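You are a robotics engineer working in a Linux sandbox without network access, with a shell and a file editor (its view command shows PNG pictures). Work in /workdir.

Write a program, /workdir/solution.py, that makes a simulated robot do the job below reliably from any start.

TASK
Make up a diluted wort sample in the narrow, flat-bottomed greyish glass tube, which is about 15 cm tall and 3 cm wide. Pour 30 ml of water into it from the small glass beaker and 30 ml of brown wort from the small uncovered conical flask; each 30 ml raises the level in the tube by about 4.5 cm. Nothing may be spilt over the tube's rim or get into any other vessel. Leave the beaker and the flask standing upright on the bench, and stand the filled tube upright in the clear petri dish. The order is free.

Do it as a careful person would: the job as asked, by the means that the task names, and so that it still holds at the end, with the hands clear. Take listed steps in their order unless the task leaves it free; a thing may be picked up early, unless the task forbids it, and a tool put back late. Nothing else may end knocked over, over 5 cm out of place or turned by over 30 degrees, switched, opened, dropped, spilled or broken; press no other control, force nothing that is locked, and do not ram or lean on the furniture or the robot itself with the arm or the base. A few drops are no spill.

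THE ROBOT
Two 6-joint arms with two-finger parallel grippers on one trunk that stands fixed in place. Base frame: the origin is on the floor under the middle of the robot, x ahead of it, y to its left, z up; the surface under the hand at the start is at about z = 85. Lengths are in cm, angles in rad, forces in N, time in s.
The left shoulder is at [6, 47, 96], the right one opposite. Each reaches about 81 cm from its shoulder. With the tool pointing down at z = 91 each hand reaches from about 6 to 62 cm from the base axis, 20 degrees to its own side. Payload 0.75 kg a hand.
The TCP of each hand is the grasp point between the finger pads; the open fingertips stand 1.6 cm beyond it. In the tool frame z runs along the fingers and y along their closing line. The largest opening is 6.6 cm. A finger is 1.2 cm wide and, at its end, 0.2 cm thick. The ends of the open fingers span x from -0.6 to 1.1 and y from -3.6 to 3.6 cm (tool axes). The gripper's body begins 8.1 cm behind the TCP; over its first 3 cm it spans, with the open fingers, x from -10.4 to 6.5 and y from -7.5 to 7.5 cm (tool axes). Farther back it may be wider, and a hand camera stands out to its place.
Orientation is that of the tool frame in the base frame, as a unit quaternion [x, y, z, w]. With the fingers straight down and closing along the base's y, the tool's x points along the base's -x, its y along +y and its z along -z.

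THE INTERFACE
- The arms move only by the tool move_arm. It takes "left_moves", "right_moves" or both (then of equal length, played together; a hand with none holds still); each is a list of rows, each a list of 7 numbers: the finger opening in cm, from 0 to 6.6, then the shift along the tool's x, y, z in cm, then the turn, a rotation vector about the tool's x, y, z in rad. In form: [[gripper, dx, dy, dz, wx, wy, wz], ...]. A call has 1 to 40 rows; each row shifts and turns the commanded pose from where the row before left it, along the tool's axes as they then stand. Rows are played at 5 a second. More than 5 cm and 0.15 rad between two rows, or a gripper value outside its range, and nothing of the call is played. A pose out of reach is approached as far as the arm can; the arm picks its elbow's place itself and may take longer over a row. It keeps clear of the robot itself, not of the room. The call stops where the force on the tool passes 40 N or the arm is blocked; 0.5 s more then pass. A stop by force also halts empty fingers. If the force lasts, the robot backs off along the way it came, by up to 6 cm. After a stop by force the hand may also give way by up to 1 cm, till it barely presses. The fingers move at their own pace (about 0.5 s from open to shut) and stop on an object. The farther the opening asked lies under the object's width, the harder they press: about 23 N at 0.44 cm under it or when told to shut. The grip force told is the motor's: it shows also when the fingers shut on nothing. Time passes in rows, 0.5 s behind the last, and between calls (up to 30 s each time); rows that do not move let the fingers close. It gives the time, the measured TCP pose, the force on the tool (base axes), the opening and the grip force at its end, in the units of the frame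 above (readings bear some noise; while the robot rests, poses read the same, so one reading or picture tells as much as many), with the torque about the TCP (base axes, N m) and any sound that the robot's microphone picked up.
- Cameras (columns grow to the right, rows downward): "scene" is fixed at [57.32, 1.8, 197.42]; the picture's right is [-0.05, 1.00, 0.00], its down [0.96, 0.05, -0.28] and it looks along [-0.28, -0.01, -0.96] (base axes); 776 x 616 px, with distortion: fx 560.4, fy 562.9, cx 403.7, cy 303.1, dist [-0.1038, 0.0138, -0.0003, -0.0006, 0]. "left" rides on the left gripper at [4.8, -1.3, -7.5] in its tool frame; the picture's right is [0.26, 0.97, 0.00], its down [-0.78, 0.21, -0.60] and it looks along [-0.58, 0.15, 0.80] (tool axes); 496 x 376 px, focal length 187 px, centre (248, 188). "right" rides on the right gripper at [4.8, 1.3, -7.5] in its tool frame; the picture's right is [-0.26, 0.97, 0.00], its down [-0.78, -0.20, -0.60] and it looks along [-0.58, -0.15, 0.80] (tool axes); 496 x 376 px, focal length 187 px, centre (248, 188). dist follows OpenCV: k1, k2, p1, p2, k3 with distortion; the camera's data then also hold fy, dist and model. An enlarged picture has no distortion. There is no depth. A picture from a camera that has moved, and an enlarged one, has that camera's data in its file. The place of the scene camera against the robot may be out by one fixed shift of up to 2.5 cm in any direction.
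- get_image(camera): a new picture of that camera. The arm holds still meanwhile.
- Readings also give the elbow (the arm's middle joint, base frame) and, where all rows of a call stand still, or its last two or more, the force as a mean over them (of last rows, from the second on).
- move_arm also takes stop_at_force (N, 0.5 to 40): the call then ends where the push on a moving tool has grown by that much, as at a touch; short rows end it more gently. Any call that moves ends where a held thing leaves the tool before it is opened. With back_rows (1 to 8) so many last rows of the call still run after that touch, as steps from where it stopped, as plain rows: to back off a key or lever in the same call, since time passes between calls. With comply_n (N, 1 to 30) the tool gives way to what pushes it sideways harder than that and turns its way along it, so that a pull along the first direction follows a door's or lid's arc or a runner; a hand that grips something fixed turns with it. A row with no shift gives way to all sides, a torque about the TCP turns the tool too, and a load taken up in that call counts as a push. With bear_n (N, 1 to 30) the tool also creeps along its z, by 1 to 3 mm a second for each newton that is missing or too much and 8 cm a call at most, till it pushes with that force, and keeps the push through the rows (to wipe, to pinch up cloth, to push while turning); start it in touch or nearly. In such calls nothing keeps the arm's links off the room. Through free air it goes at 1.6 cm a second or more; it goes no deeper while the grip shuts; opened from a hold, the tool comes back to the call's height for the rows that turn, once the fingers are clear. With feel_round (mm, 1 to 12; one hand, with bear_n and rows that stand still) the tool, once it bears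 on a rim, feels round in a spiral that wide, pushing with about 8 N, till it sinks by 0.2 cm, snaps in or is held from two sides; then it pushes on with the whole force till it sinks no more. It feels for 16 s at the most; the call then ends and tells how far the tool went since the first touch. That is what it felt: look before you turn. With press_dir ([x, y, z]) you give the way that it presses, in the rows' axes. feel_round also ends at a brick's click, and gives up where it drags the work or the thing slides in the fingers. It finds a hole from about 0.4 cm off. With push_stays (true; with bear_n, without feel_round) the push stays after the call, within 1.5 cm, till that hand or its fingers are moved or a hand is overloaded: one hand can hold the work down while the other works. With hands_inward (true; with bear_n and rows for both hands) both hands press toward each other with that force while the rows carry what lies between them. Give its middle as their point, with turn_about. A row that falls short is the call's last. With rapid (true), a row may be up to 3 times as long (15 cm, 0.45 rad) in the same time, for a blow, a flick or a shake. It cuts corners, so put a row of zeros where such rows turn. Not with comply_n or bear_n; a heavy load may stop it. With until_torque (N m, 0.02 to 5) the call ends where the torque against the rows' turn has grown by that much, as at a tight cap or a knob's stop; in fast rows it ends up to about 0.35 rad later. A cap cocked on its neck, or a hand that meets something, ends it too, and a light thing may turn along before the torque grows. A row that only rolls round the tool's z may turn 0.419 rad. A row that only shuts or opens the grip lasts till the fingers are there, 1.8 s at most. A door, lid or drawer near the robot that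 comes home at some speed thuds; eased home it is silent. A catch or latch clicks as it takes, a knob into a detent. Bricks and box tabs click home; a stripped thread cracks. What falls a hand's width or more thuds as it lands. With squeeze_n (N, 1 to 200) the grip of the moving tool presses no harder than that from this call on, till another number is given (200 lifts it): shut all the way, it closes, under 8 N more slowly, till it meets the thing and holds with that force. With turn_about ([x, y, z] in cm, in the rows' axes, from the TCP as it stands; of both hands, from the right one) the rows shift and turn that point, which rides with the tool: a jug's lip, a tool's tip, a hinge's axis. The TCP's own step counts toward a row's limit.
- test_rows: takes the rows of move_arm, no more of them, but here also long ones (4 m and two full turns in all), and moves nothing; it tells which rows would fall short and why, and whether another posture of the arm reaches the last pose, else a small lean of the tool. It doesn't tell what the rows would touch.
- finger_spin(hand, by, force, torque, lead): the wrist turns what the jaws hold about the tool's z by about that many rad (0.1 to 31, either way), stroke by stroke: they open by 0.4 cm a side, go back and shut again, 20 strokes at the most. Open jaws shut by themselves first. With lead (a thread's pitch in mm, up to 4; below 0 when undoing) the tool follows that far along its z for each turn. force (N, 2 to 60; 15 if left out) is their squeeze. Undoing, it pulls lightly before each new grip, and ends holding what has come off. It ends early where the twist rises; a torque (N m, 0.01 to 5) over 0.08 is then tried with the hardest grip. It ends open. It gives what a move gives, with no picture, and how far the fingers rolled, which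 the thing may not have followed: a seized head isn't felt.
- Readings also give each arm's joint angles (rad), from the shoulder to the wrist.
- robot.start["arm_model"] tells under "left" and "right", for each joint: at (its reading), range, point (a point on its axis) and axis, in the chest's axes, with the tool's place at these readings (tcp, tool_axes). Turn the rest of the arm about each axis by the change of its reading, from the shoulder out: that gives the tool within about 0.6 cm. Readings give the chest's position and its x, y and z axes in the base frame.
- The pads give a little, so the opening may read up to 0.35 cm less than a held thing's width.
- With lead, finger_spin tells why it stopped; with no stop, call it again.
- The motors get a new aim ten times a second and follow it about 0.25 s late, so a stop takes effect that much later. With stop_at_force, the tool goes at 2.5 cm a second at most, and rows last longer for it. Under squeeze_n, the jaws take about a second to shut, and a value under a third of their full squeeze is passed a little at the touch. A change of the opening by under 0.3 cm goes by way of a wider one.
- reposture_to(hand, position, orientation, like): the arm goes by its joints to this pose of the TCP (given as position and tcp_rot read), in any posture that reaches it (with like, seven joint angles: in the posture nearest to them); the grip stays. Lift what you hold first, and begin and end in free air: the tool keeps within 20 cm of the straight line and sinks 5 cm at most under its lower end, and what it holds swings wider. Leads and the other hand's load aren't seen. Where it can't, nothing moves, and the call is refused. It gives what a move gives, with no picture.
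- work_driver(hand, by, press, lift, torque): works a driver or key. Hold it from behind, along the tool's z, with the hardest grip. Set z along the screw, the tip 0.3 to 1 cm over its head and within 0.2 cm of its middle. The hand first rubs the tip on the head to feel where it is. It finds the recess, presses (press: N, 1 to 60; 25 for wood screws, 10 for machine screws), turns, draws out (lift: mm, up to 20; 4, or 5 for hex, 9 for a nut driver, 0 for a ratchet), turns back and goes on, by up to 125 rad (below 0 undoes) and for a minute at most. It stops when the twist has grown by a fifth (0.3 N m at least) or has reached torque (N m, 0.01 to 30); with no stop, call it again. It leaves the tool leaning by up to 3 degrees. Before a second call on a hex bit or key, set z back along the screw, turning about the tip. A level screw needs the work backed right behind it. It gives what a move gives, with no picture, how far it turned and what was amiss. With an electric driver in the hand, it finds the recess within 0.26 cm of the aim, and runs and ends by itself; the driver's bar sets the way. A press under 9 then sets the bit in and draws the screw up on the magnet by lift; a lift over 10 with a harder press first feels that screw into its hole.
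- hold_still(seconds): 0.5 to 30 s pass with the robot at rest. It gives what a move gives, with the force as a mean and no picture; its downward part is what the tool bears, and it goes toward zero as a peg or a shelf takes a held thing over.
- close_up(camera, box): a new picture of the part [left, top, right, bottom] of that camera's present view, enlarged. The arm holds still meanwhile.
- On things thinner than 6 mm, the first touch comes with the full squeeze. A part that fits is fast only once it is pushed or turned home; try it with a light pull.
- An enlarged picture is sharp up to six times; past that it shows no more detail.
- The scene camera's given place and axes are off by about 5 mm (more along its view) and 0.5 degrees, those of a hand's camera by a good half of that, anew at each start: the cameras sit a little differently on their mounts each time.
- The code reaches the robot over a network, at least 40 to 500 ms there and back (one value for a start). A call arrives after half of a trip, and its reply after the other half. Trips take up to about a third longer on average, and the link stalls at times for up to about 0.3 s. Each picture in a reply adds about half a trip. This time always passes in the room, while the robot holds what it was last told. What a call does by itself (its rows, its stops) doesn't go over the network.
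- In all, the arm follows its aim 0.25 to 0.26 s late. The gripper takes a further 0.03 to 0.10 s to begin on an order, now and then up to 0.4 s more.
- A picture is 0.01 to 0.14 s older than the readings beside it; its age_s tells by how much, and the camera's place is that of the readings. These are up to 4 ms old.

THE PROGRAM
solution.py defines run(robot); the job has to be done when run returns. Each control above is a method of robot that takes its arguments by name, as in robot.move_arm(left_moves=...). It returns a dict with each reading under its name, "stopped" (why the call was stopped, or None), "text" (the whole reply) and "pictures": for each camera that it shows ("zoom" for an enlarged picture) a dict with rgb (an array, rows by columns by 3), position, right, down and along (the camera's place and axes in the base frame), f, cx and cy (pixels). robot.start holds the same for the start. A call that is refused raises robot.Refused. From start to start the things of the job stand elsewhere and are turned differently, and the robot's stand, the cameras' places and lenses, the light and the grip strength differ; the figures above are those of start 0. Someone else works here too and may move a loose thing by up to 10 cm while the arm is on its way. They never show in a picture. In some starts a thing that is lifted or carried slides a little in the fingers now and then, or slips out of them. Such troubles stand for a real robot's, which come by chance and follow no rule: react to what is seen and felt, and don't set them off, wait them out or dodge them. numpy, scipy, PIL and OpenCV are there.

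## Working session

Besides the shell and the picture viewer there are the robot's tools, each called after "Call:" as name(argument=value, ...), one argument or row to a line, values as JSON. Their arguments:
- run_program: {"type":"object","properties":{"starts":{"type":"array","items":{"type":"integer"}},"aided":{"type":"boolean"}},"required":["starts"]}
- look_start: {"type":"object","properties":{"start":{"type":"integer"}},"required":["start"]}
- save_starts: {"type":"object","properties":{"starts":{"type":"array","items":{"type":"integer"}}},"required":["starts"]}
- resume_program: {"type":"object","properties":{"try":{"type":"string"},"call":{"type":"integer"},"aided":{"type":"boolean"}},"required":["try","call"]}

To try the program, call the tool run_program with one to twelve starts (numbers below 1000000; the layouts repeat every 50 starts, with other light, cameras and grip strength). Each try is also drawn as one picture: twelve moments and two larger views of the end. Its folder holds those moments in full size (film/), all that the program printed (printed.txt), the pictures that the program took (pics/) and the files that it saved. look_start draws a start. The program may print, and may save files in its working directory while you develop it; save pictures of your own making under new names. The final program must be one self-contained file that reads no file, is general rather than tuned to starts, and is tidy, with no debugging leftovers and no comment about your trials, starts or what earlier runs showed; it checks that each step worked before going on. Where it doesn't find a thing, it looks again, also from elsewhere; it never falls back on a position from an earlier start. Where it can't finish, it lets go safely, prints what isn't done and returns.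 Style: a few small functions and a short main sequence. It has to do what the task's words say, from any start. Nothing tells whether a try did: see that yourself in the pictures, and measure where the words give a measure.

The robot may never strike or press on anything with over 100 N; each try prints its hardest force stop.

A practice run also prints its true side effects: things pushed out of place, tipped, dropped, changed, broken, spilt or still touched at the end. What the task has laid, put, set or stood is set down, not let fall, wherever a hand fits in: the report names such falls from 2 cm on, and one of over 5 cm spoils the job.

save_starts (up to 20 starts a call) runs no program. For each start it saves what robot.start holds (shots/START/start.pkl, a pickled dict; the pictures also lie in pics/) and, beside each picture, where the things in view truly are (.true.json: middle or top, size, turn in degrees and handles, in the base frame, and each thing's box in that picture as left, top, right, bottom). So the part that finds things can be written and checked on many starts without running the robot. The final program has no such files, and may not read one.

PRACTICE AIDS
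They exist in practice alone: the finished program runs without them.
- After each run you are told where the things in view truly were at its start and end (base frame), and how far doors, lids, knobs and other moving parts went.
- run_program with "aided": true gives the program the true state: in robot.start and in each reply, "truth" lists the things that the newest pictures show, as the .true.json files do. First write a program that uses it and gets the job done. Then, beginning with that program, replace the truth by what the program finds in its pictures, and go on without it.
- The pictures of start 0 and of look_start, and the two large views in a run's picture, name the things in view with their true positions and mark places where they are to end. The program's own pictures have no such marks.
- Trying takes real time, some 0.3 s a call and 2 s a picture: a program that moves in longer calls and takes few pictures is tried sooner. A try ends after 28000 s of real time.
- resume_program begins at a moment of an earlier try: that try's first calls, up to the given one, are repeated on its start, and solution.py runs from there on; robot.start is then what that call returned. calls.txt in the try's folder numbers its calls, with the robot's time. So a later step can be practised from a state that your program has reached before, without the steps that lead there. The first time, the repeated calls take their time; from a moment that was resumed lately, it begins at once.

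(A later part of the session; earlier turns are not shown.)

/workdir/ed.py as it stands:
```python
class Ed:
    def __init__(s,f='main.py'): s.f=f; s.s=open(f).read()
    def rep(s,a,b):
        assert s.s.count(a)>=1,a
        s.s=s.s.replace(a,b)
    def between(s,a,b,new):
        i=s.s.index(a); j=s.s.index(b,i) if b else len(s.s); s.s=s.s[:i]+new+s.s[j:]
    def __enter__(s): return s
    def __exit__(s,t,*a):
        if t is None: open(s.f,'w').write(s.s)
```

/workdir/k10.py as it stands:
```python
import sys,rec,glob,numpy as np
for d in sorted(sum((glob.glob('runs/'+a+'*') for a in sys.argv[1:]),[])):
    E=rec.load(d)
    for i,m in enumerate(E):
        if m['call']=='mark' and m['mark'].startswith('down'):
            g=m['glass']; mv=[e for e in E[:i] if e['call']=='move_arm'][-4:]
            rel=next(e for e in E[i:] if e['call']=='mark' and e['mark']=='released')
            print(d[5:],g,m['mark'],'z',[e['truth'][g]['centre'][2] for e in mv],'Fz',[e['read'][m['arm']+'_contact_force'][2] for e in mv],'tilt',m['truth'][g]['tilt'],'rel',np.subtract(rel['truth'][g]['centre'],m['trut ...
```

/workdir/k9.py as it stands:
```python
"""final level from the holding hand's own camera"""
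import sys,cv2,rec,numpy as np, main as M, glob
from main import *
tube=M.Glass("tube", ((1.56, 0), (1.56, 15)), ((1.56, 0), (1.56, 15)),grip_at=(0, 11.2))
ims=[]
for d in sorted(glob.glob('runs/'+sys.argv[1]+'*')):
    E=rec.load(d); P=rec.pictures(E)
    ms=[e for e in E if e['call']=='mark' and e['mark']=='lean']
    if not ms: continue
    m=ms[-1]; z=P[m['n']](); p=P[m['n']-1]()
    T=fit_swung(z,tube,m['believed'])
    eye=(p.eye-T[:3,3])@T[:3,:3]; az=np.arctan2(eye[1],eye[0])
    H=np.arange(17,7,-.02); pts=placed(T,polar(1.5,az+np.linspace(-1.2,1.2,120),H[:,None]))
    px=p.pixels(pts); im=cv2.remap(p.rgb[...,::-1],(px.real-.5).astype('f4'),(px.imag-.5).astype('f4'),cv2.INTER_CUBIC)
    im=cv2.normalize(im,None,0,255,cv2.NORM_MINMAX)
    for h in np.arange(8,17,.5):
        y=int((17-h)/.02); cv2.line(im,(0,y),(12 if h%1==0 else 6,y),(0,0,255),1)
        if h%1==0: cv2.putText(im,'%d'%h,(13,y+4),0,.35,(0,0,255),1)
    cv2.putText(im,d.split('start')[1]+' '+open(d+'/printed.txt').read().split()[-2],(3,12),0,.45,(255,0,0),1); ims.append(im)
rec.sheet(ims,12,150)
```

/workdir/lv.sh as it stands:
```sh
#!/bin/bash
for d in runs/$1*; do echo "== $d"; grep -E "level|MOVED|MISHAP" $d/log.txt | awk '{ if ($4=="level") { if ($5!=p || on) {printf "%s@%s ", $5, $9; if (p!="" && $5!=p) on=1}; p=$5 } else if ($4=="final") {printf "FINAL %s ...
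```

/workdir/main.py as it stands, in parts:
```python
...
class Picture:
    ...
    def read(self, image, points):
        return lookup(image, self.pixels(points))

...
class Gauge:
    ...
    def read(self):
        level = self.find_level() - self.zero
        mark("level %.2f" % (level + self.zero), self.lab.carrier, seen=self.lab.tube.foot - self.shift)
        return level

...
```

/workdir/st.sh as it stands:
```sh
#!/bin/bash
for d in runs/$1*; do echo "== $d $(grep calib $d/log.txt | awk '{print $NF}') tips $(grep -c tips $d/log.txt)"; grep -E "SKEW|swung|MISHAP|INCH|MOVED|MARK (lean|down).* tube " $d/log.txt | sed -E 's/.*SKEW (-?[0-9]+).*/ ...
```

Call:
run_program(
  starts=[2002,2055,2115,2167,2218,2270,2321,2372,2423,2475],
  aided=true,
)

```text
start 2002: the program ran to its end; ended at 733 s after 393 calls; force stops 0; side effects: none; picture: runs/037_start2002/film.png
truly, at the start (base frame, cm): small beaker middle [37.9, 3.0, 89.8], turned 160.0 degrees; comparison tube middle [40.7, 20.2, 92.5], turned -129.0 degrees; culture bench top [55.0, -30.0, 85.0], turned -180.0 degrees; small wort flask middle [48.6, 40.3, 92.1], turned -89.0 degrees; petri dish middle [53.9, 3.2, 85.7], turned -132.0 degrees; thin glass rod middle [56.9, -55.8, 109.2], turned 180.0 degrees; indicator flask middle [56.4, -56.0, 104.5], turned 180.0 degrees; hot plate dial middle [44.4, -63.5, 93.1], turned to 0.0 degrees (shut 0.0, open 270.0); hot plate middle [56.7, -57.5, 90.0], turned 180.0 degrees; bath power button middle [55.4, 16.7, 95.2], slid to -0.0 (shut 0.0, open 0.2); bath temperature dial middle [54.7, 22.4, 94.9], turned to 0.0 degrees (shut 0.0, open 300.0); bath lid middle [64.8, 21.9, 104.4], turned -132.0 degrees; bath ring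 middle [64.8, 21.9, 103.2], turned -180.0 degrees; paper cover middle [39.3, 42.3, 89.3], turned 180.0 degrees
truly, at the end (base frame, cm): small beaker middle [41.4, -25.4, 89.8], turned 110.0 degrees; comparison tube middle [54.0, 2.6, 92.9], turned -124.0 degrees; culture bench top [55.0, -30.0, 85.0], turned -180.0 degrees; small wort flask middle [48.9, 40.2, 92.1], turned -90.0 degrees; petri dish middle [53.9, 3.2, 85.7], turned -132.0 degrees; paper cover middle [39.3, 42.3, 89.3], turned 180.0 degrees
truly, parts that move: hot plate dial turns from 0 (shut) to 270 (open) degrees: 0 at the start, 0 to 0 on the way, 0 at the end; bath power button slides from 0 (shut) to 2 (open) mm: -0 at the start, -0 to -0 on the way, -0 at the end; bath temperature dial turns from 0 (shut) to 300 (open) degrees: 0 at the start, 0 to 0 on the way, 0 at the end; third bench drawer slides from 0 (shut) to 360 (open) mm: 0 at the start, 0 to 0 on the way, 0 at the end; second bench drawer slides from 0 (shut) to 360 (open) mm: 30 at the start, 30 to 30 on the way, 30 at the end; fourth bench drawer slides from 0 (shut) to 360 (open) mm: 0 at the start, 0 to 0 on the way, 0 at the end
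Mishap: the dish is not seen where it was
Done: the tube stands in the dish, filled to 8.9 cm.

start 2055: the program ran to its end; ended at 704 s after 367 calls; force stops 0; side effects: none; picture: runs/037_start2055/film.png
truly, at the start (base frame, cm): small beaker middle [46.1, -6.6, 89.8], turned 102.0 degrees; comparison tube middle [38.5, 19.5, 92.5], turned 173.0 degrees; culture bench top [60.0, -25.0, 85.0], turned -180.0 degrees; small wort flask middle [46.1, 34.4, 92.1], turned 98.0 degrees; petri dish middle [69.5, 8.7, 85.7], turned -85.0 degrees; hot plate dial middle [49.4, -58.5, 93.1], turned to 0.0 degrees (shut 0.0, open 270.0); thin glass rod middle [61.9, -50.8, 109.2], turned 180.0 degrees; indicator flask middle [61.4, -51.0, 104.5], turned 180.0 degrees; hot plate middle [61.7, -52.5, 90.0], turned 180.0 degrees; bath power button middle [60.4, 21.7, 95.2], slid to -0.0 (shut 0.0, open 0.2)
truly, at the end (base frame, cm): small beaker middle [47.4, -20.2, 89.8], turned 60.0 degrees; comparison tube middle [68.8, 7.6, 92.9], turned -153.0 degrees; culture bench top [60.0, -25.0, 85.0], turned -180.0 degrees; small wort flask middle [46.2, 33.8, 92.1], turned 97.0 degrees; petri dish middle [69.5, 8.7, 85.7], turned -85.0 degrees
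truly, parts that move: hot plate dial turns from 0 (shut) to 270 (open) degrees: 0 at the start, 0 to 0 on the way, 0 at the end; bath power button slides from 0 (shut) to 2 (open) mm: -0 at the start, -0 to -0 on the way, -0 at the end; bath temperature dial turns from 0 (shut) to 300 (open) degrees: 0 at the start, 0 to 0 on the way, 0 at the end; third bench drawer slides from 0 (shut) to 360 (open) mm: 0 at the start, 0 to 0 on the way, 0 at the end; fourth bench drawer slides from 0 (shut) to 360 (open) mm: 0 at the start, 0 to 0 on the way, 0 at the end; second bench drawer slides from 0 (shut) to 360 (open) mm: 30 at the start, 30 to 30 on the way, 30 at the end
Done: the tube stands in the dish, filled to 9.1 cm.

start 2115: the program ran to its end; ended at 637 s after 368 calls; force stops 0; side effects: none; picture: runs/037_start2115/film.png
truly, at the start (base frame, cm): small beaker middle [45.8, -5.3, 89.8], turned -176.0 degrees; comparison tube middle [42.7, 11.2, 92.5], turned 111.0 degrees; culture bench top [55.0, -30.0, 85.0], turned -180.0 degrees; small wort flask middle [42.9, 31.9, 92.1], turned 169.0 degrees; petri dish middle [60.5, -1.0, 85.7], turned -175.0 degrees; paper cover middle [47.2, 53.0, 101.0], turned -177.0 degrees; paper cover middle [35.5, 69.6, 101.3], turned -177.0 degrees; paper cover middle [39.3, 42.3, 89.3], turned 180.0 degrees; paper cover middle [47.1, 64.5, 100.9], turned -155.0 degrees; thin glass rod middle [56.9, -55.8, 109.2], turned 180.0 degrees; large wort flask middle [47.2, 53.0, 93.8], turned -177.0 degrees; indicator flask middle [56.4, -56.0, 104.5], turned 180.0 degrees; hot plate dial middle [44.4, -63.5, 93.1], turned to 0.0 degrees (shut 0.0, open 270.0); large wort flask middle [35.5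, 69.6, 93.8], turned -177.0 degrees; large water flask middle [47.1, 64.5, 93.8], turned -155.0 degrees; bath lid middle [64.8, 39.5, 104.4], turned -126.0 degrees
truly, at the end (base frame, cm): small beaker middle [41.6, -26.9, 89.8], turned 138.0 degrees; comparison tube middle [61.0, -1.2, 92.9], turned 87.0 degrees; culture bench top [55.0, -30.0, 85.0], turned -180.0 degrees; small wort flask middle [43.2, 31.6, 92.1], turned 169.0 degrees; petri dish middle [60.5, -1.0, 85.7], turned -175.0 degrees; paper cover middle [39.3, 42.3, 89.3], turned 180.0 degrees
truly, parts that move: hot plate dial turns from 0 (shut) to 270 (open) degrees: 0 at the start, 0 to 0 on the way, 0 at the end; bath temperature dial turns from 0 (shut) to 300 (open) degrees: 0 at the start, 0 to 0 on the way, 0 at the end; bath power button slides from 0 (shut) to 2 (open) mm: -0 at the start, -0 to -0 on the way, -0 at the end; second bench drawer slides from 0 (shut) to 360 (open) mm: 30 at the start, 30 to 30 on the way, 30 at the end
Done: the tube stands in the dish, filled to 9.2 cm.

start 2167: the program ran to its end; ended at 686 s after 340 calls; force stops 0; side effects: none; picture: runs/037_start2167/film.png
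truly, at the start (base frame, cm): small beaker middle [39.1, 8.0, 89.8], turned 0.0 degrees; comparison tube middle [47.1, 14.2, 92.5], turned -28.0 degrees; culture bench top [55.0, -30.0, 85.0], turned -180.0 degrees; small wort flask middle [47.2, 25.5, 92.1], turned -65.0 degrees; petri dish middle [46.4, -12.5, 85.7], turned -103.0 degrees; paper cover middle [47.2, 53.0, 101.0], turned -177.0 degrees; paper cover middle [35.5, 69.6, 101.3], turned -177.0 degrees; paper cover middle [39.3, 42.3, 89.3], turned 180.0 degrees; paper cover middle [47.1, 64.5, 100.9], turned -155.0 degrees; thin glass rod middle [56.9, -55.8, 109.2], turned 180.0 degrees; large wort flask middle [47.2, 53.0, 93.8], turned -177.0 degrees; indicator flask middle [56.4, -56.0, 104.5], turned 180.0 degrees; hot plate dial middle [44.4, -63.5, 93.1], turned to 0.0 degrees (shut 0.0, open 270.0); large wort flask middle [35.5, 69.6, 93.8], turned -177.0 degrees; large water flask middle [47.1, 64.5, 93.8], turned -155.0 degrees; bath lid middle [64.8, 39.5, 104.4], turned -126.0 degrees
truly, at the end (base frame, cm): small beaker middle [39.3, 7.9, 89.8], turned -8.0 degrees; comparison tube middle [46.3, -12.2, 92.9], turned -110.0 degrees; culture bench top [55.0, -30.0, 85.0], turned -180.0 degrees; small wort flask middle [47.5, 25.8, 92.1], turned -64.0 degrees; petri dish middle [46.4, -12.5, 85.7], turned -103.0 degrees; paper cover middle [39.3, 42.3, 89.3], turned 180.0 degrees
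truly, parts that move: hot plate dial turns from 0 (shut) to 270 (open) degrees: 0 at the start, 0 to 0 on the way, 0 at the end; bath temperature dial turns from 0 (shut) to 300 (open) degrees: 0 at the start, 0 to 0 on the way, 0 at the end; bath power button slides from 0 (shut) to 2 (open) mm: -0 at the start, -0 to -0 on the way, -0 at the end; second bench drawer slides from 0 (shut) to 360 (open) mm: 30 at the start, 30 to 30 on the way, 30 at the end
Done: the tube stands in the dish, filled to 9.8 cm.

start 2218: the program ran to its end; ended at 650 s after 317 calls; force stops 0; side effects: none; picture: runs/037_start2218/film.png
truly, at the start (base frame, cm): small beaker middle [35.1, -4.1, 89.8], turned -114.0 degrees; comparison tube middle [52.2, 18.0, 92.5], turned -70.0 degrees; culture bench top [55.0, -30.0, 85.0], turned -180.0 degrees; small wort flask middle [47.1, 31.1, 92.1], turned -130.0 degrees; petri dish middle [48.0, -9.8, 85.7], turned 114.0 degrees; paper cover middle [47.2, 53.0, 101.0], turned -177.0 degrees; paper cover middle [35.5, 69.6, 101.3], turned -177.0 degrees; paper cover middle [39.3, 42.3, 89.3], turned 180.0 degrees; paper cover middle [47.1, 64.5, 100.9], turned -155.0 degrees; thin glass rod middle [56.9, -55.8, 109.2], turned 180.0 degrees; large wort flask middle [47.2, 53.0, 93.8], turned -177.0 degrees; indicator flask middle [56.4, -56.0, 104.5], turned 180.0 degrees; hot plate dial middle [44.4, -63.5, 93.1], turned to 0.0 degrees (shut 0.0, open 270.0); large wort flask middle [35.5, 69.6, 93.8], turned -177.0 degrees; large water flask middle [47.1, 64.5, 93.8], turned -155.0 degrees; bath lid middle [64.8, 39.5, 104.4], turned -126.0 degrees
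truly, at the end (base frame, cm): small beaker middle [36.0, -4.0, 89.8], turned -114.0 degrees; comparison tube middle [48.4, -9.2, 92.9], turned -176.0 degrees; culture bench top [55.0, -30.0, 85.0], turned -180.0 degrees; small wort flask middle [47.3, 30.9, 92.1], turned -130.0 degrees; petri dish middle [48.0, -9.8, 85.7], turned 114.0 degrees; paper cover middle [39.3, 42.3, 89.3], turned 180.0 degrees
truly, parts that move: hot plate dial turns from 0 (shut) to 270 (open) degrees: 0 at the start, 0 to 0 on the way, 0 at the end; bath temperature dial turns from 0 (shut) to 300 (open) degrees: 0 at the start, 0 to 0 on the way, 0 at the end; bath power button slides from 0 (shut) to 2 (open) mm: -0 at the start, -0 to -0 on the way, -0 at the end; second bench drawer slides from 0 (shut) to 360 (open) mm: 30 at the start, 30 to 30 on the way, 30 at the end; third bench drawer slides from 0 (shut) to 360 (open) mm: 0 at the start, 0 to 0 on the way, 0 at the end
Done: the tube stands in the dish, filled to 9.4 cm.

start 2270: the program ran to its end; ended at 648 s after 340 calls; force stops 0; side effects: none; picture: runs/037_start2270/film.png
truly, at the start (base frame, cm): small beaker middle [36.8, -2.6, 89.8], turned 175.0 degrees; comparison tube middle [36.4, 13.9, 92.5], turned 51.0 degrees; culture bench top [55.0, -30.0, 85.0], turned -180.0 degrees; small wort flask middle [41.3, 27.7, 92.1], turned 124.0 degrees; petri dish middle [61.3, -7.2, 85.7], turned -99.0 degrees; paper cover middle [47.2, 53.0, 101.0], turned -177.0 degrees; paper cover middle [35.5, 69.6, 101.3], turned -177.0 degrees; paper cover middle [39.3, 42.3, 89.3], turned 180.0 degrees; paper cover middle [47.1, 64.5, 100.9], turned -155.0 degrees; thin glass rod middle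 [56.9, -55.8, 109.2], turned 180.0 degrees; large wort flask middle [47.2, 53.0, 93.8], turned -177.0 degrees; indicator flask middle [56.4, -56.0, 104.5], turned 180.0 degrees; hot plate dial middle [44.4, -63.5, 93.1], turned to 0.0 degrees (shut 0.0, open 270.0); large wort flask middle [35.5, 69.6, 93.8], turned -177.0 degrees; large water flask middle [47.1, 64.5, 93.8], turned -155.0 degrees; bath lid middle [64.8, 39.5, 104.4], turned -126.0 degrees
truly, at the end (base frame, cm): small beaker middle [36.9, -2.4, 89.8], turned 178.0 degrees; comparison tube middle [61.2, -6.7, 92.9], turned 70.0 degrees; culture bench top [55.0, -30.0, 85.0], turned -180.0 degrees; small wort flask middle [41.4, 27.0, 92.1], turned 120.0 degrees; petri dish middle [61.3, -7.2, 85.7], turned -99.0 degrees; paper cover middle [39.3, 42.3, 89.3], turned 180.0 degrees
truly, parts that move: hot plate dial turns from 0 (shut) to 270 (open) degrees: 0 at the start, 0 to 0 on the way, 0 at the end; bath temperature dial turns from 0 (shut) to 300 (open) degrees: 0 at the start, 0 to 0 on the way, 0 at the end; bath power button slides from 0 (shut) to 2 (open) mm: -0 at the start, -0 to -0 on the way, -0 at the end; second bench drawer slides from 0 (shut) to 360 (open) mm: 30 at the start, 30 to 30 on the way, 30 at the end
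Mishap: stopped in row 10 (left hand): the held thing left the tool; the commanded pose is now the measured one
Done: the tube stands in the dish, filled to 9.0 cm.

start 2321: the program ran to its end; ended at 675 s after 322 calls; force stops 0; side effects: none; picture: runs/037_start2321/film.png
truly, at the start (base frame, cm): small beaker middle [37.3, -3.0, 89.8], turned -73.0 degrees; comparison tube middle [33.8, 8.9, 92.5], turned 142.0 degrees; culture bench top [55.0, -30.0, 85.0], turned -180.0 degrees; small wort flask middle [42.5, 23.0, 92.1], turned -55.0 degrees; petri dish middle [58.0, -16.5, 85.7], turned -124.0 degrees; paper cover middle [47.2, 53.0, 101.0], turned -177.0 degrees; paper cover middle [35.5, 69.6, 101.3], turned -177.0 degrees; paper cover middle [39.3, 42.3, 89.3], turned 180.0 degrees; paper cover middle [47.1, 64.5, 100.9], turned -155.0 degrees; thin glass rod middle [56.9, -55.8, 109.2], turned 180.0 degrees; large wort flask middle [47.2, 53.0, 93.8], turned -177.0 degrees; indicator flask middle [56.4, -56.0, 104.5], turned 180.0 degrees; large wort flask middle [35.5, 69.6, 93.8], turned -177.0 degrees; large water flask middle [47.1, 64.5, 93.8], turned -155.0 degrees; bath lid middle [64.8, 39.5, 104.4], turned -126.0 degrees; bath ring middle [64.8, 39.5, 103.2], turned -180.0 degrees
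truly, at the end (base frame, cm): small beaker middle [37.5, -3.3, 89.8], turned -64.0 degrees; comparison tube middle [58.1, -16.3, 92.9], turned 126.0 degrees; culture bench top [55.0, -30.0, 85.0], turned -180.0 degrees; small wort flask middle [42.3, 23.0, 92.1], turned -55.0 degrees; petri dish middle [58.0, -16.5, 85.7], turned -124.0 degrees; paper cover middle [39.3, 42.3, 89.3], turned 180.0 degrees
truly, parts that move: bath temperature dial turns from 0 (shut) to 300 (open) degrees: 0 at the start, 0 to 0 on the way, 0 at the end; bath power button slides from 0 (shut) to 2 (open) mm: -0 at the start, -0 to -0 on the way, -0 at the end; second bench drawer slides from 0 (shut) to 360 (open) mm: 30 at the start, 30 to 30 on the way, 30 at the end; hot plate dial turns from 0 (shut) to 270 (open) degrees: 0 at the start, 0 to 0 on the way, 0 at the end
Done: the tube stands in the dish, filled to 9.8 cm.

start 2372: the program ran to its end; ended at 653 s after 358 calls; force stops 0; side effects: none; picture: runs/037_start2372/film.png
truly, at the start (base frame, cm): small beaker middle [44.1, -1.7, 89.8], turned 171.0 degrees; comparison tube middle [40.4, 8.2, 92.5], turned -130.0 degrees; culture bench top [55.0, -40.0, 85.0], turned 180.0 degrees; small wort flask middle [42.9, 20.4, 92.1], turned 102.0 degrees; petri dish middle [61.1, -13.0, 85.7], turned 94.0 degrees; paper cover middle [35.5, 59.6, 101.3], turned -177.0 degrees; paper cover middle [47.2, 43.0, 101.0], turned -177.0 degrees; paper cover middle [47.1, 54.5, 100.9], turned -156.0 degrees; large wort flask middle [35.5, 59.6, 93.8], turned -177.0 degrees; paper cover middle [47.4, 67.5, 100.9], turned -157.0 degrees; large wort flask middle [47.2, 43.0, 93.8], turned -177.0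 degrees; large water flask middle [47.1, 54.5, 93.8], turned -156.0 degrees; paper cover middle [39.3, 32.3, 89.3], turned 180.0 degrees; large water flask middle [47.4, 67.5, 93.8], turned -157.0 degrees; bath lid middle [64.8, 47.1, 104.4], turned -160.0 degrees; bath ring middle [64.8, 47.1, 103.2], turned 180.0 degrees
truly, at the end (base frame, cm): small beaker middle [42.1, -30.8, 89.8], turned 176.0 degrees; comparison tube middle [61.3, -13.0, 92.9], turned -167.0 degrees; culture bench top [55.0, -40.0, 85.0], turned 180.0 degrees; small wort flask middle [43.3, 20.2, 92.1], turned 109.0 degrees; petri dish middle [61.1, -13.0, 85.7], turned 94.0 degrees; paper cover middle [39.3, 32.3, 89.3], turned 180.0 degrees; paper cover middle [47.2, 43.0, 101.0], turned -177.0 degrees; paper cover middle [35.5, 59.6, 101.3], turned -177.0 degrees
truly, parts that move: bath power button slides from 0 (shut) to 2 (open) mm: -0 at the start, -0 to -0 on the way, -0 at the end; bath temperature dial turns from 0 (shut) to 300 (open) degrees: 0 at the start, 0 to 0 on the way, 0 at the end; second bench drawer slides from 0 (shut) to 360 (open) mm: 30 at the start, 30 to 30 on the way, 30 at the end; hot plate dial turns from 0 (shut) to 270 (open) degrees: 0 at the start, 0 to 0 on the way, 0 at the end
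Done: the tube stands in the dish, filled to 9.6 cm.

start 2423: the program ran to its end; ended at 634 s after 314 calls; force stops 0; side effects: none; picture: runs/037_start2423/film.png
truly, at the start (base frame, cm): small beaker middle [34.6, 10.3, 89.8], turned -38.0 degrees; comparison tube middle [49.6, 24.1, 92.5], turned -82.0 degrees; culture bench top [55.0, -20.0, 85.0], turned -180.0 degrees; small wort flask middle [39.3, 35.0, 92.1], turned -104.0 degrees; petri dish middle [67.9, 14.0, 85.7], turned 30.0 degrees; hot plate dial middle [44.4, -53.5, 93.1], turned to 0.0 degrees (shut 0.0, open 270.0); thin glass rod middle [56.9, -45.8, 109.2], turned 180.0 degrees; indicator flask middle [56.4, -46.0, 104.5], turned 180.0 degrees; bath power button middle [55.4, 26.7, 95.2], slid to -0.0 (shut 0.0, open 0.2); hot plate middle [56.7, -47.5, 90.0], turned 180.0 degrees; bath temperature dial middle [54.7, 32.4, 94.9], turned to 0.0 degrees (shut 0.0, open 300.0); bath lid middle [64.8, 31.9, 104.4], turned -132.0 degrees; bath ring middle [64.8, 31.9, 103.2], turned -180.0 degrees
truly, at the end (base frame, cm): small beaker middle [34.6, 10.3, 89.8], turned -39.0 degrees; comparison tube middle [67.4, 13.8, 92.9], turned -91.0 degrees; culture bench top [55.0, -20.0, 85.0], turned -180.0 degrees; small wort flask middle [39.3, 34.7, 92.1], turned -104.0 degrees; petri dish middle [67.9, 14.0, 85.7], turned 30.0 degrees
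truly, parts that move: hot plate dial turns from 0 (shut) to 270 (open) degrees: 0 at the start, 0 to 0 on the way, 0 at the end; bath power button slides from 0 (shut) to 2 (open) mm: -0 at the start, -0 to -0 on the way, -0 at the end; bath temperature dial turns from 0 (shut) to 300 (open) degrees: 0 at the start, 0 to 0 on the way, 0 at the end; second bench drawer slides from 0 (shut) to 360 (open) mm: 30 at the start, 30 to 30 on the way, 30 at the end
Done: the tube stands in the dish, filled to 9.1 cm.

start 2475: the program ran to its end; ended at 579 s after 317 calls; force stops 0; side effects: none; picture: runs/037_start2475/film.png
truly, at the start (base frame, cm): small beaker middle [44.3, -10.6, 89.8], turned 157.0 degrees; comparison tube middle [42.5, 13.2, 92.5], turned -2.0 degrees; culture bench top [55.0, -30.0, 85.0], turned -180.0 degrees; small wort flask middle [40.2, 22.1, 92.1], turned -80.0 degrees; petri dish middle [54.5, 5.3, 85.7], turned 170.0 degrees; paper cover middle [47.2, 53.0, 101.0], turned -177.0 degrees; paper cover middle [35.5, 69.6, 101.3], turned -177.0 degrees; paper cover middle [39.3, 42.3, 89.3], turned 180.0 degrees; paper cover middle [47.1, 64.5, 100.9], turned -155.0 degrees; thin glass rod middle [56.9, -55.8, 109.2], turned 180.0 degrees; large wort flask middle [47.2, 53.0, 93.8], turned -177.0 degrees; indicator flask middle [56.4, -56.0, 104.5], turned 180.0 degrees; hot plate dial middle [44.4, -63.5, 93.1], turned to 0.0 degrees (shut 0.0, open 270.0); large wort flask middle [35.5, 69.6, 93.8], turned -177.0 degrees; large water flask middle [47.1, 64.5, 93.8], turned -155.0 degrees; bath lid middle [64.8, 39.5, 104.4], turned -126.0 degrees
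truly, at the end (base frame, cm): small beaker middle [44.4, -11.0, 89.8], turned 159.0 degrees; comparison tube middle [54.7, 5.2, 92.9], turned -30.0 degrees; culture bench top [55.0, -30.0, 85.0], turned -180.0 degrees; small wort flask middle [40.4, 21.8, 92.1], turned -80.0 degrees; petri dish middle [54.5, 5.3, 85.7], turned 170.0 degrees; paper cover middle [39.3, 42.3, 89.3], turned 180.0 degrees
truly, parts that move: hot plate dial turns from 0 (shut) to 270 (open) degrees: 0 at the start, 0 to 0 on the way, 0 at the end; bath temperature dial turns from 0 (shut) to 300 (open) degrees: 0 at the start, 0 to 0 on the way, 0 at the end; bath power button slides from 0 (shut) to 2 (open) mm: -0 at the start, -0 to -0 on the way, -0 at the end; second bench drawer slides from 0 (shut) to 360 (open) mm: 30 at the start, 30 to 30 on the way, 30 at the end
Done: the tube stands in the dish, filled to 8.6 cm.
```

```bash
cd /workdir; bash st.sh 037 | cut -c1-200; python3 aim.py 037; bash lv.sh 037 | grep -v MISHAP | sed 's/@[0-9.]*//g' | awk '/==/{printf "\n%s",$2} !/==/{printf " | %s..%s",$1,$NF}'; echo; python3 k9.py 037
```

```text
== runs/037_start2002 0.088 tips 20
fit 0.94 (0) true 1; down -1.1 true 1 | #323 t=630 MISHAP the dish is not seen where it was fit -0.4 (0) true 1; down -1.1 true 1 | fit 0.15 (0) true 2; down -1.7 true 2 | 
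== runs/037_start2055 0.105 tips 19
fit 1.03 (0) true 2; down -1.7 true 1 | fit 1.04 (0) true 2; down -2.9 true 2 | 
== runs/037_start2115 0.085 tips 17
fit 1.12 (0) true 1; down -1.7 true 1 | fit 0.91 (0) true 1; down -2.3 true 1 | 
== runs/037_start2167 0.111 tips 25
fit 0.43 (0) true 1; down -1.1 true 2 | fit 0.09 (0) true 1; down -1.1 true 0 | 
== runs/037_start2218 0.074 tips 22
fit -3.84 (0) true 3; down 2.5 true 3 | fit -0.11 (0) true 0; down -1.1 true 0 | 
== runs/037_start2270 0.08 tips 16
fit -0.13 (0) true 1; down -1.1 true 1 | #92 t=257 MISHAP stopped in row 10 (left hand): the held thing left the tool; the commande fit 0.38 (0) true 1; down -1.7 true 1 | 
== runs/037_start2321 0.082 tips 21
fit 1.12 (0) true 1; down -1.1 true 0 | fit -0.22 (0) true 1; down -1.7 true 1 | 
== runs/037_start2372 0.096 tips 17
fit -0.65 (0) true 1; down -1.1 true 0 | fit -1.04 (0) true 1; down -1.7 true 1 | 
== runs/037_start2423 0.099 tips 18
fit -0.46 (0) true 1; down -1.1 true 1 | fit -0.03 (0) true 1; down -2.3 true 1 | 
== runs/037_start2475 0.097 tips 18
fit 0.86 (0) true 1; down -1.7 true 1 | #197 t=380 MOVED beaker [44.3, -10.6, 89.8] [44.4, -11.5, 90.1] 6 [14.41, 25.61, 118.41] [ fit 0.44 (0) true 1; down -1.7 true 1 | 
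037_2002 | [-.47 .07 2. ] bel [-.42 .1  2.13] az .7 | [-.54 .07 .73] bel [-.53 .08 .89] az 1.7
037_2055 | [-.57 -.1  1.54] bel [-.42 -.06 1.65] az .8 | [-.48 -.05 1.11] bel [-.51 .03 1.1 ] az -1.0
037_2115 | [-.67 .15 1.6 ] bel [-.5  .09 1.58] az .8 | [-.43 .15 .98] bel [-.43 .1  .88] az 1.7
037_2167 | [-.53 .05 1.53] bel [-.45 -.15 1.69] az .8 | [-.5  .06 1.02] bel [-.53 -.01 .99] az 1.1
037_2218 | [-.57 .02 1.58] bel [-.42 -.08 1.56] az -.2 | [-.57 -.14 .88] bel [-.45 -.05 .81] az -1.1
037_2270 | [-.64 -.08 1.63] bel [-.43 .05 1.72] az 1.0 | [-.43 .04 1.02] bel [-.42 .02 .92] az 1.8
037_2321 | [-.45 .1  1.68] bel [-.41 .15 1.79] az 1.0 | [-.29 .21 1.16] bel [-.49 .11 .99] az -1.2
037_2372 | [-.57 .18 1.83] bel [-.37 .17 2.04] az .8 | [-.49 .03 .99] bel [-.51 .01 .98] az -1.1
037_2423 | [-.59 .04 1.42] bel [-.48 -.04 1.55] az .7 | [-.46 .15 .85] bel [-.49 .03 .79] az 1.1
037_2475 | [-.61 .02 1.76] bel [-.39 .  1.78] az .7 | [-.21 -.09 1.03] bel [-.47 -.02 1.1 ] az 1.3
flask [-0.57  0.04  1.66 -0.43  0.02  1.75] [0.07 0.08 0.16 0.04 0.1  0.19]
beaker [-0.44  0.04  0.98 -0.48  0.03  0.94] [0.11 0.11 0.12 0.04 0.05 0.1 ]

runs/037_start2002 | 0.30..4.60 | 4.70..6.65 | 8.80..8.80
runs/037_start2055 | 0.30..4.50 | 4.45..6.25 | 8.55..8.55 | 9.10..9.10
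runs/037_start2115 | 0.30..1.90 | 1.90..5.05 | 5.00..6.80 | 9.15..9.15
runs/037_start2167 | 0.30..5.40 | 5.65..6.75 | 9.70..9.65 | 10.10..10.05
runs/037_start2218 | 0.30..4.75 | 4.80..6.60 | 8.65..8.65 | 9.55..9.45
runs/037_start2270 | 0.30..4.45 | 4.45..6.15 | 8.35..8.35 | 8.95..8.95
runs/037_start2321 | 0.30..5.05 | 4.95..7.20 | 8.80..8.80 | 9.65..9.65
runs/037_start2372 | 0.30..4.90 | 4.65..6.15 | 8.45..8.45 | 9.35..9.35
runs/037_start2423 | 0.30..4.50 | 4.50..6.20 | 8.50..8.45 | 9.15..9.10
runs/037_start2475 | 0.30..4.45 | #197..92.72] | 4.40..6.75 | 8.50..8.50
```

View /workdir/m.png

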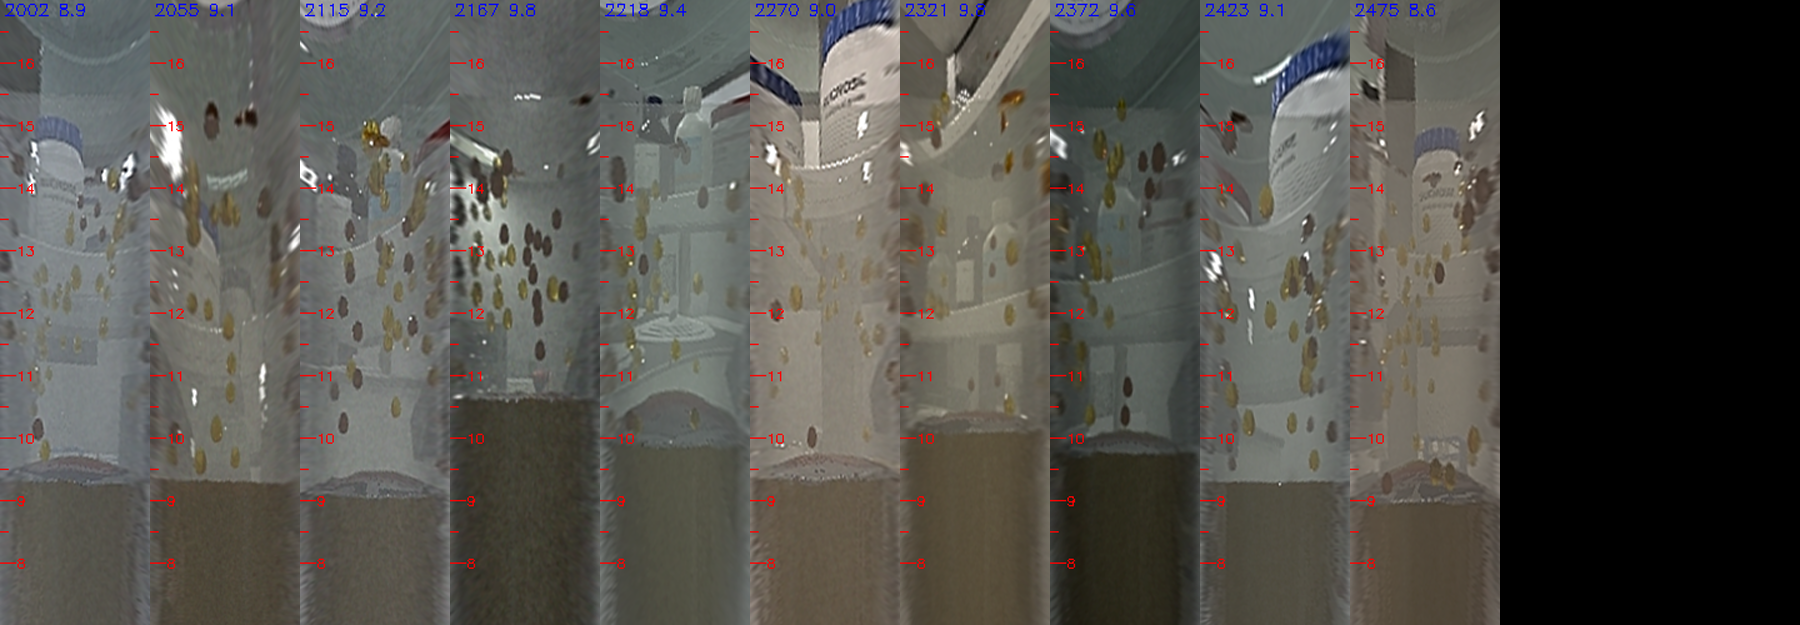

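```bash
cd /workdir; for s in 2167 2115; do grep -e "MARK level" -e "final" runs/037_start$s/log.txt | grep flask | sed 's/MARK //; s/flask w=[0-9.]* //; s/true-believed.*//' | awk '{printf "%s %s %s@%s/%s; ",$1,$2,$4,$6,$8}' | tail -c 900; echo; echo; done; python3 k10.py 037_start2218 | head -1; grep -B5 -A5 MOVED runs/037_start2475/log.txt | cut -c1-170
```

```text
#130 t=362 0.30@70.8/70; #132 t=365 0.30@70.9/70; #142 t=374 0.30@78.4/79; #144 t=375 0.30@78.7/79; #146 t=377 0.30@79.0/79; #148 t=378 0.30@79.9/80; #150 t=380 0.30@79.9/80; #152 t=381 0.30@80.4/81; #154 t=383 0.30@80.5/81; #156 t=384 0.30@81.2/82; #158 t=386 0.30@81.4/82; #160 t=387 0.30@81.7/82; #162 t=389 0.30@82.2/83; #164 t=390 0.65@82.5/83; #166 t=392 1.05@83.2/84; #168 t=393 1.65@83.4/84; #170 t=395 2.35@84.0/85; #172 t=396 2.95@84.3/85; #174 t=398 3.50@84.5/85; #176 t=399 4.05@85.5/86; #178 t=400 4.75@85.6/86; #183 t=407 5.45@70.8/71; #185 t=410 5.40@70.8/71; #185 t=410 level@tilt/true; 

#149 t=346 0.30@71.0/71; #151 t=348 0.30@70.9/71; #159 t=355 0.30@78.9/79; #161 t=356 0.30@78.8/79; #163 t=357 0.30@79.1/79; #165 t=358 0.30@79.6/79; #167 t=359 0.30@80.0/80; #169 t=360 0.30@80.4/80; #171 t=361 0.30@80.7/80; #173 t=362 0.30@81.1/81; #175 t=363 0.30@81.7/81; #177 t=364 0.30@81.7/82; #179 t=365 0.30@82.4/82; #181 t=366 0.30@83.1/83; #183 t=368 0.30@83.1/83; #185 t=369 0.75@83.6/83; #187 t=370 0.90@83.6/83; #189 t=371 4.65@84.4/84; #194 t=376 1.90@70.9/71; #196 t=379 1.90@70.9/71; #196 t=379 level@tilt/true; #198 t=381 1.90@83.6/83; #200 t=382 2.00@85.0/85; #202 t=383 2.45@85.6/85; #204 t=384 3.50@85.6/85; #206 t=385 3.75@85.6/85; #208 t=386 3.90@85.9/86; #210 t=387 4.35@86.2/86; #215 t=393 5.05@72.1/72; #217 t=396 5.05@72.0/72; #217 t=396 level@tilt/true; 

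037_start2218 tube down 2.5 z [93.8, 93.6, 92.6, 92.6] Fz [6.2, 4.0, 9.3, 13.5] tilt 3 rel [ 0.1 -0.2 -0.1] dish off 
#192 t=366 survey [('flask', array([ 0.05, -0.76])), ('beaker', array([-0.45, -0.69])), ('dish', array([-0.17, -0.91])), ('tube', array([-0.19, -0.61]))]
#192 t=366 plan beaker right 1 [ 1.    5.86  0.38 16.99 10.84  0.18  0.17] -0.84 [1.26 1.37 0.85 0.56 0.85 6.23 0.79 6.23]
#192 t=366 watch [ 1.3  23.54 27.91  0.97] -0.23 [0.94 0.98 4.22 2.85 2.98]
#194 t=380 MARK hover beaker w=6.60 tilt 0.3 true 0 true-believed [ 0.51  0.77 -5.05] lag [-0.08 -0.07  0.08]
#196 t=380 fit beaker [ 43.84 -11.27  85.  ] 0.75
#197 t=380 MOVED beaker [44.3, -10.6, 89.8] [44.4, -11.5, 90.1] 6 [14.41, 25.61, 118.41] [40.46, -9.04, 92.72]
#202 t=387 MARK before grip beaker w=6.60 tilt 0.3 true 7 true-believed [ 0.52 -0.2   0.22] lag [ 0.03 -0.01  0.23]
#204 t=394 MARK gripped beaker w=0.65 tilt 0.4 true 8 true-believed [-0.21 -0.26  0.38] lag [0.05 0.13 0.08]
#205 t=397 MARK ~ beaker w=0.58 tilt 1.7 true 7 true-believed [-0.05  0.07  0.24] lag [-0.31  0.35 -0.91]
#205 t=397 MARK lifted beaker w=0.58 tilt 1.7 true 7 true-believed [-0.05  0.07  0.24] lag [-0.31  0.35 -0.91]
#206 t=401 MARK ~ beaker w=0.58 tilt 44.5 true 45 true-believed [ 0.66 -0.33  0.21] lag [-0.24  0.36 -0.83]
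```

```bash
cd /workdir; cat > k12.py <<'E'
import glob,re,numpy as np
R=[]
for f in sorted(glob.glob('runs/03[1-9]*/log.txt')):
    L=[(int(m[1]),float(m[2]),float(m[3])) for m in re.finditer(r't=(\d+) MARK level ([\d.]+) flask w=\S+ tilt ([\d.]+)',open(f).read().split('final level')[0])]
    P=[l for l in L if l[2]>76]
    if len(P)<5 or L[-1][1]<3: continue
    dt=(P[-1][0]-P[0][0])/(len(P)-1); R.append((P[-1][1],P[-1][1]-P[-2][1],(P[-1][1]-P[-3][1])/2,dt,L[-1][1]))
    print(f[5:-8],[p[1] for p in P[-5:]],round(dt,1),L[-1][1])
R=np.array(R); A=np.c_[np.ones(len(R)),R[:,1:4]]; y=R[:,4]-R[:,0]
for cols in([0],[0,1],[0,2],[0,2,3],[0,1,2,3]):
    c=np.linalg.lstsq(A[:,cols],y,rcond=None)[0]; print(cols,c.round(2),(y-A[:,cols]@c).std().round(2))
E
python3 k12.py
```

```text
031_start477 [2.7, 3.45, 3.9, 4.1, 4.3] 1.1 4.9
031_start686 [2.0, 2.45, 2.95, 3.55, 4.4] 1.3 4.6
031_start803 [2.45, 3.25, 3.8, 4.1, 4.5] 1.8 5.1
031_start808 [1.9, 2.75, 3.25, 4.05, 4.4] 1.9 4.8
031_start813 [0.3, 0.3, 3.1, 3.65, 4.2] 1.4 4.4
031_start819 [2.35, 2.85, 3.2, 3.9, 4.35] 1.3 4.85
033_start111 [1.7, 2.5, 3.0, 3.65, 4.35] 1.4 4.7
033_start686 [2.1, 2.7, 3.5, 3.95, 4.35] 1.3 4.55
033_start808 [2.4, 3.4, 3.9, 4.05, 4.15] 1.9 4.7
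033_start851 [1.95, 2.25, 3.0, 3.85, 4.3] 1.9 4.4
033_start857 [2.75, 3.25, 3.75, 3.8, 4.2] 1.2 4.65
033_start866 [2.35, 3.15, 3.4, 3.9, 4.35] 1.2 4.8
034_start1000 [2.25, 2.5, 3.15, 3.85, 4.3] 1.8 4.7
034_start1054 [3.25, 3.55, 3.85, 4.0, 4.15] 1.6 4.95
034_start1106 [2.15, 2.6, 3.45, 4.0, 4.4] 1.5 4.75
034_start1159 [2.45, 3.15, 3.75, 4.1, 4.35] 1.2 4.95
034_start1210 [1.95, 2.4, 2.95, 3.65, 4.15] 1.4 4.6
034_start1262 [1.7, 2.2, 2.55, 3.35, 4.15] 1.8 4.45
034_start1314 [1.95, 2.5, 3.25, 3.8, 4.2] 1.1 4.65
034_start1374 [2.3, 2.55, 3.35, 4.1, 4.65] 1.3 4.95
034_start1426 [2.65, 3.2, 3.8, 4.1, 4.35] 1.2 4.8
034_start1478 [2.6, 3.4, 3.85, 4.05, 4.25] 1.2 4.9
035_start1106 [2.35, 3.1, 3.75, 4.1, 4.3] 1.5 5.0
035_start1159 [2.4, 2.75, 3.2, 3.85, 4.2] 1.1 4.7
035_start1374 [2.45, 3.05, 3.75, 4.1, 4.45] 1.3 4.8
035_start1426 [2.7, 3.2, 3.55, 4.05, 4.4] 1.2 4.75
037_start2002 [2.15, 2.75, 3.4, 3.8, 4.2] 1.4 4.6
037_start2055 [2.2, 2.8, 3.35, 4.0, 4.25] 1.4 4.5
037_start2167 [2.35, 2.95, 3.5, 4.05, 4.75] 1.4 5.4
037_start2218 [2.45, 2.95, 3.45, 4.0, 4.55] 1.5 4.75
037_start2270 [2.2, 2.9, 3.55, 3.95, 4.2] 1.4 4.45
037_start2321 [2.4, 3.05, 3.25, 3.85, 4.5] 1.6 5.05
037_start2372 [2.05, 2.8, 3.45, 4.05, 4.5] 1.1 4.9
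037_start2423 [2.6, 3.2, 3.95, 4.05, 4.2] 1.4 4.5
037_start2475 [1.6, 2.4, 3.1, 3.75, 4.25] 1.3 4.45
[0] [0.41] 0.16
[0, 1] [ 0.56 -0.35] 0.15
[0, 2] [ 0.61 -0.45] 0.14
[0, 2, 3] [ 0.59 -0.45  0.02] 0.14
[0, 1, 2, 3] [ 0.57  0.21 -0.64  0.03] 0.14
```

```bash
cd /workdir; python3 - <<'E'
from ed import Ed
with Ed() as e:
    e.rep("SHORTFALL = 0.4 ","SHORTFALL = 0.3 ")
E
cp main.py main_v14.py
```

```text
(no output)
```

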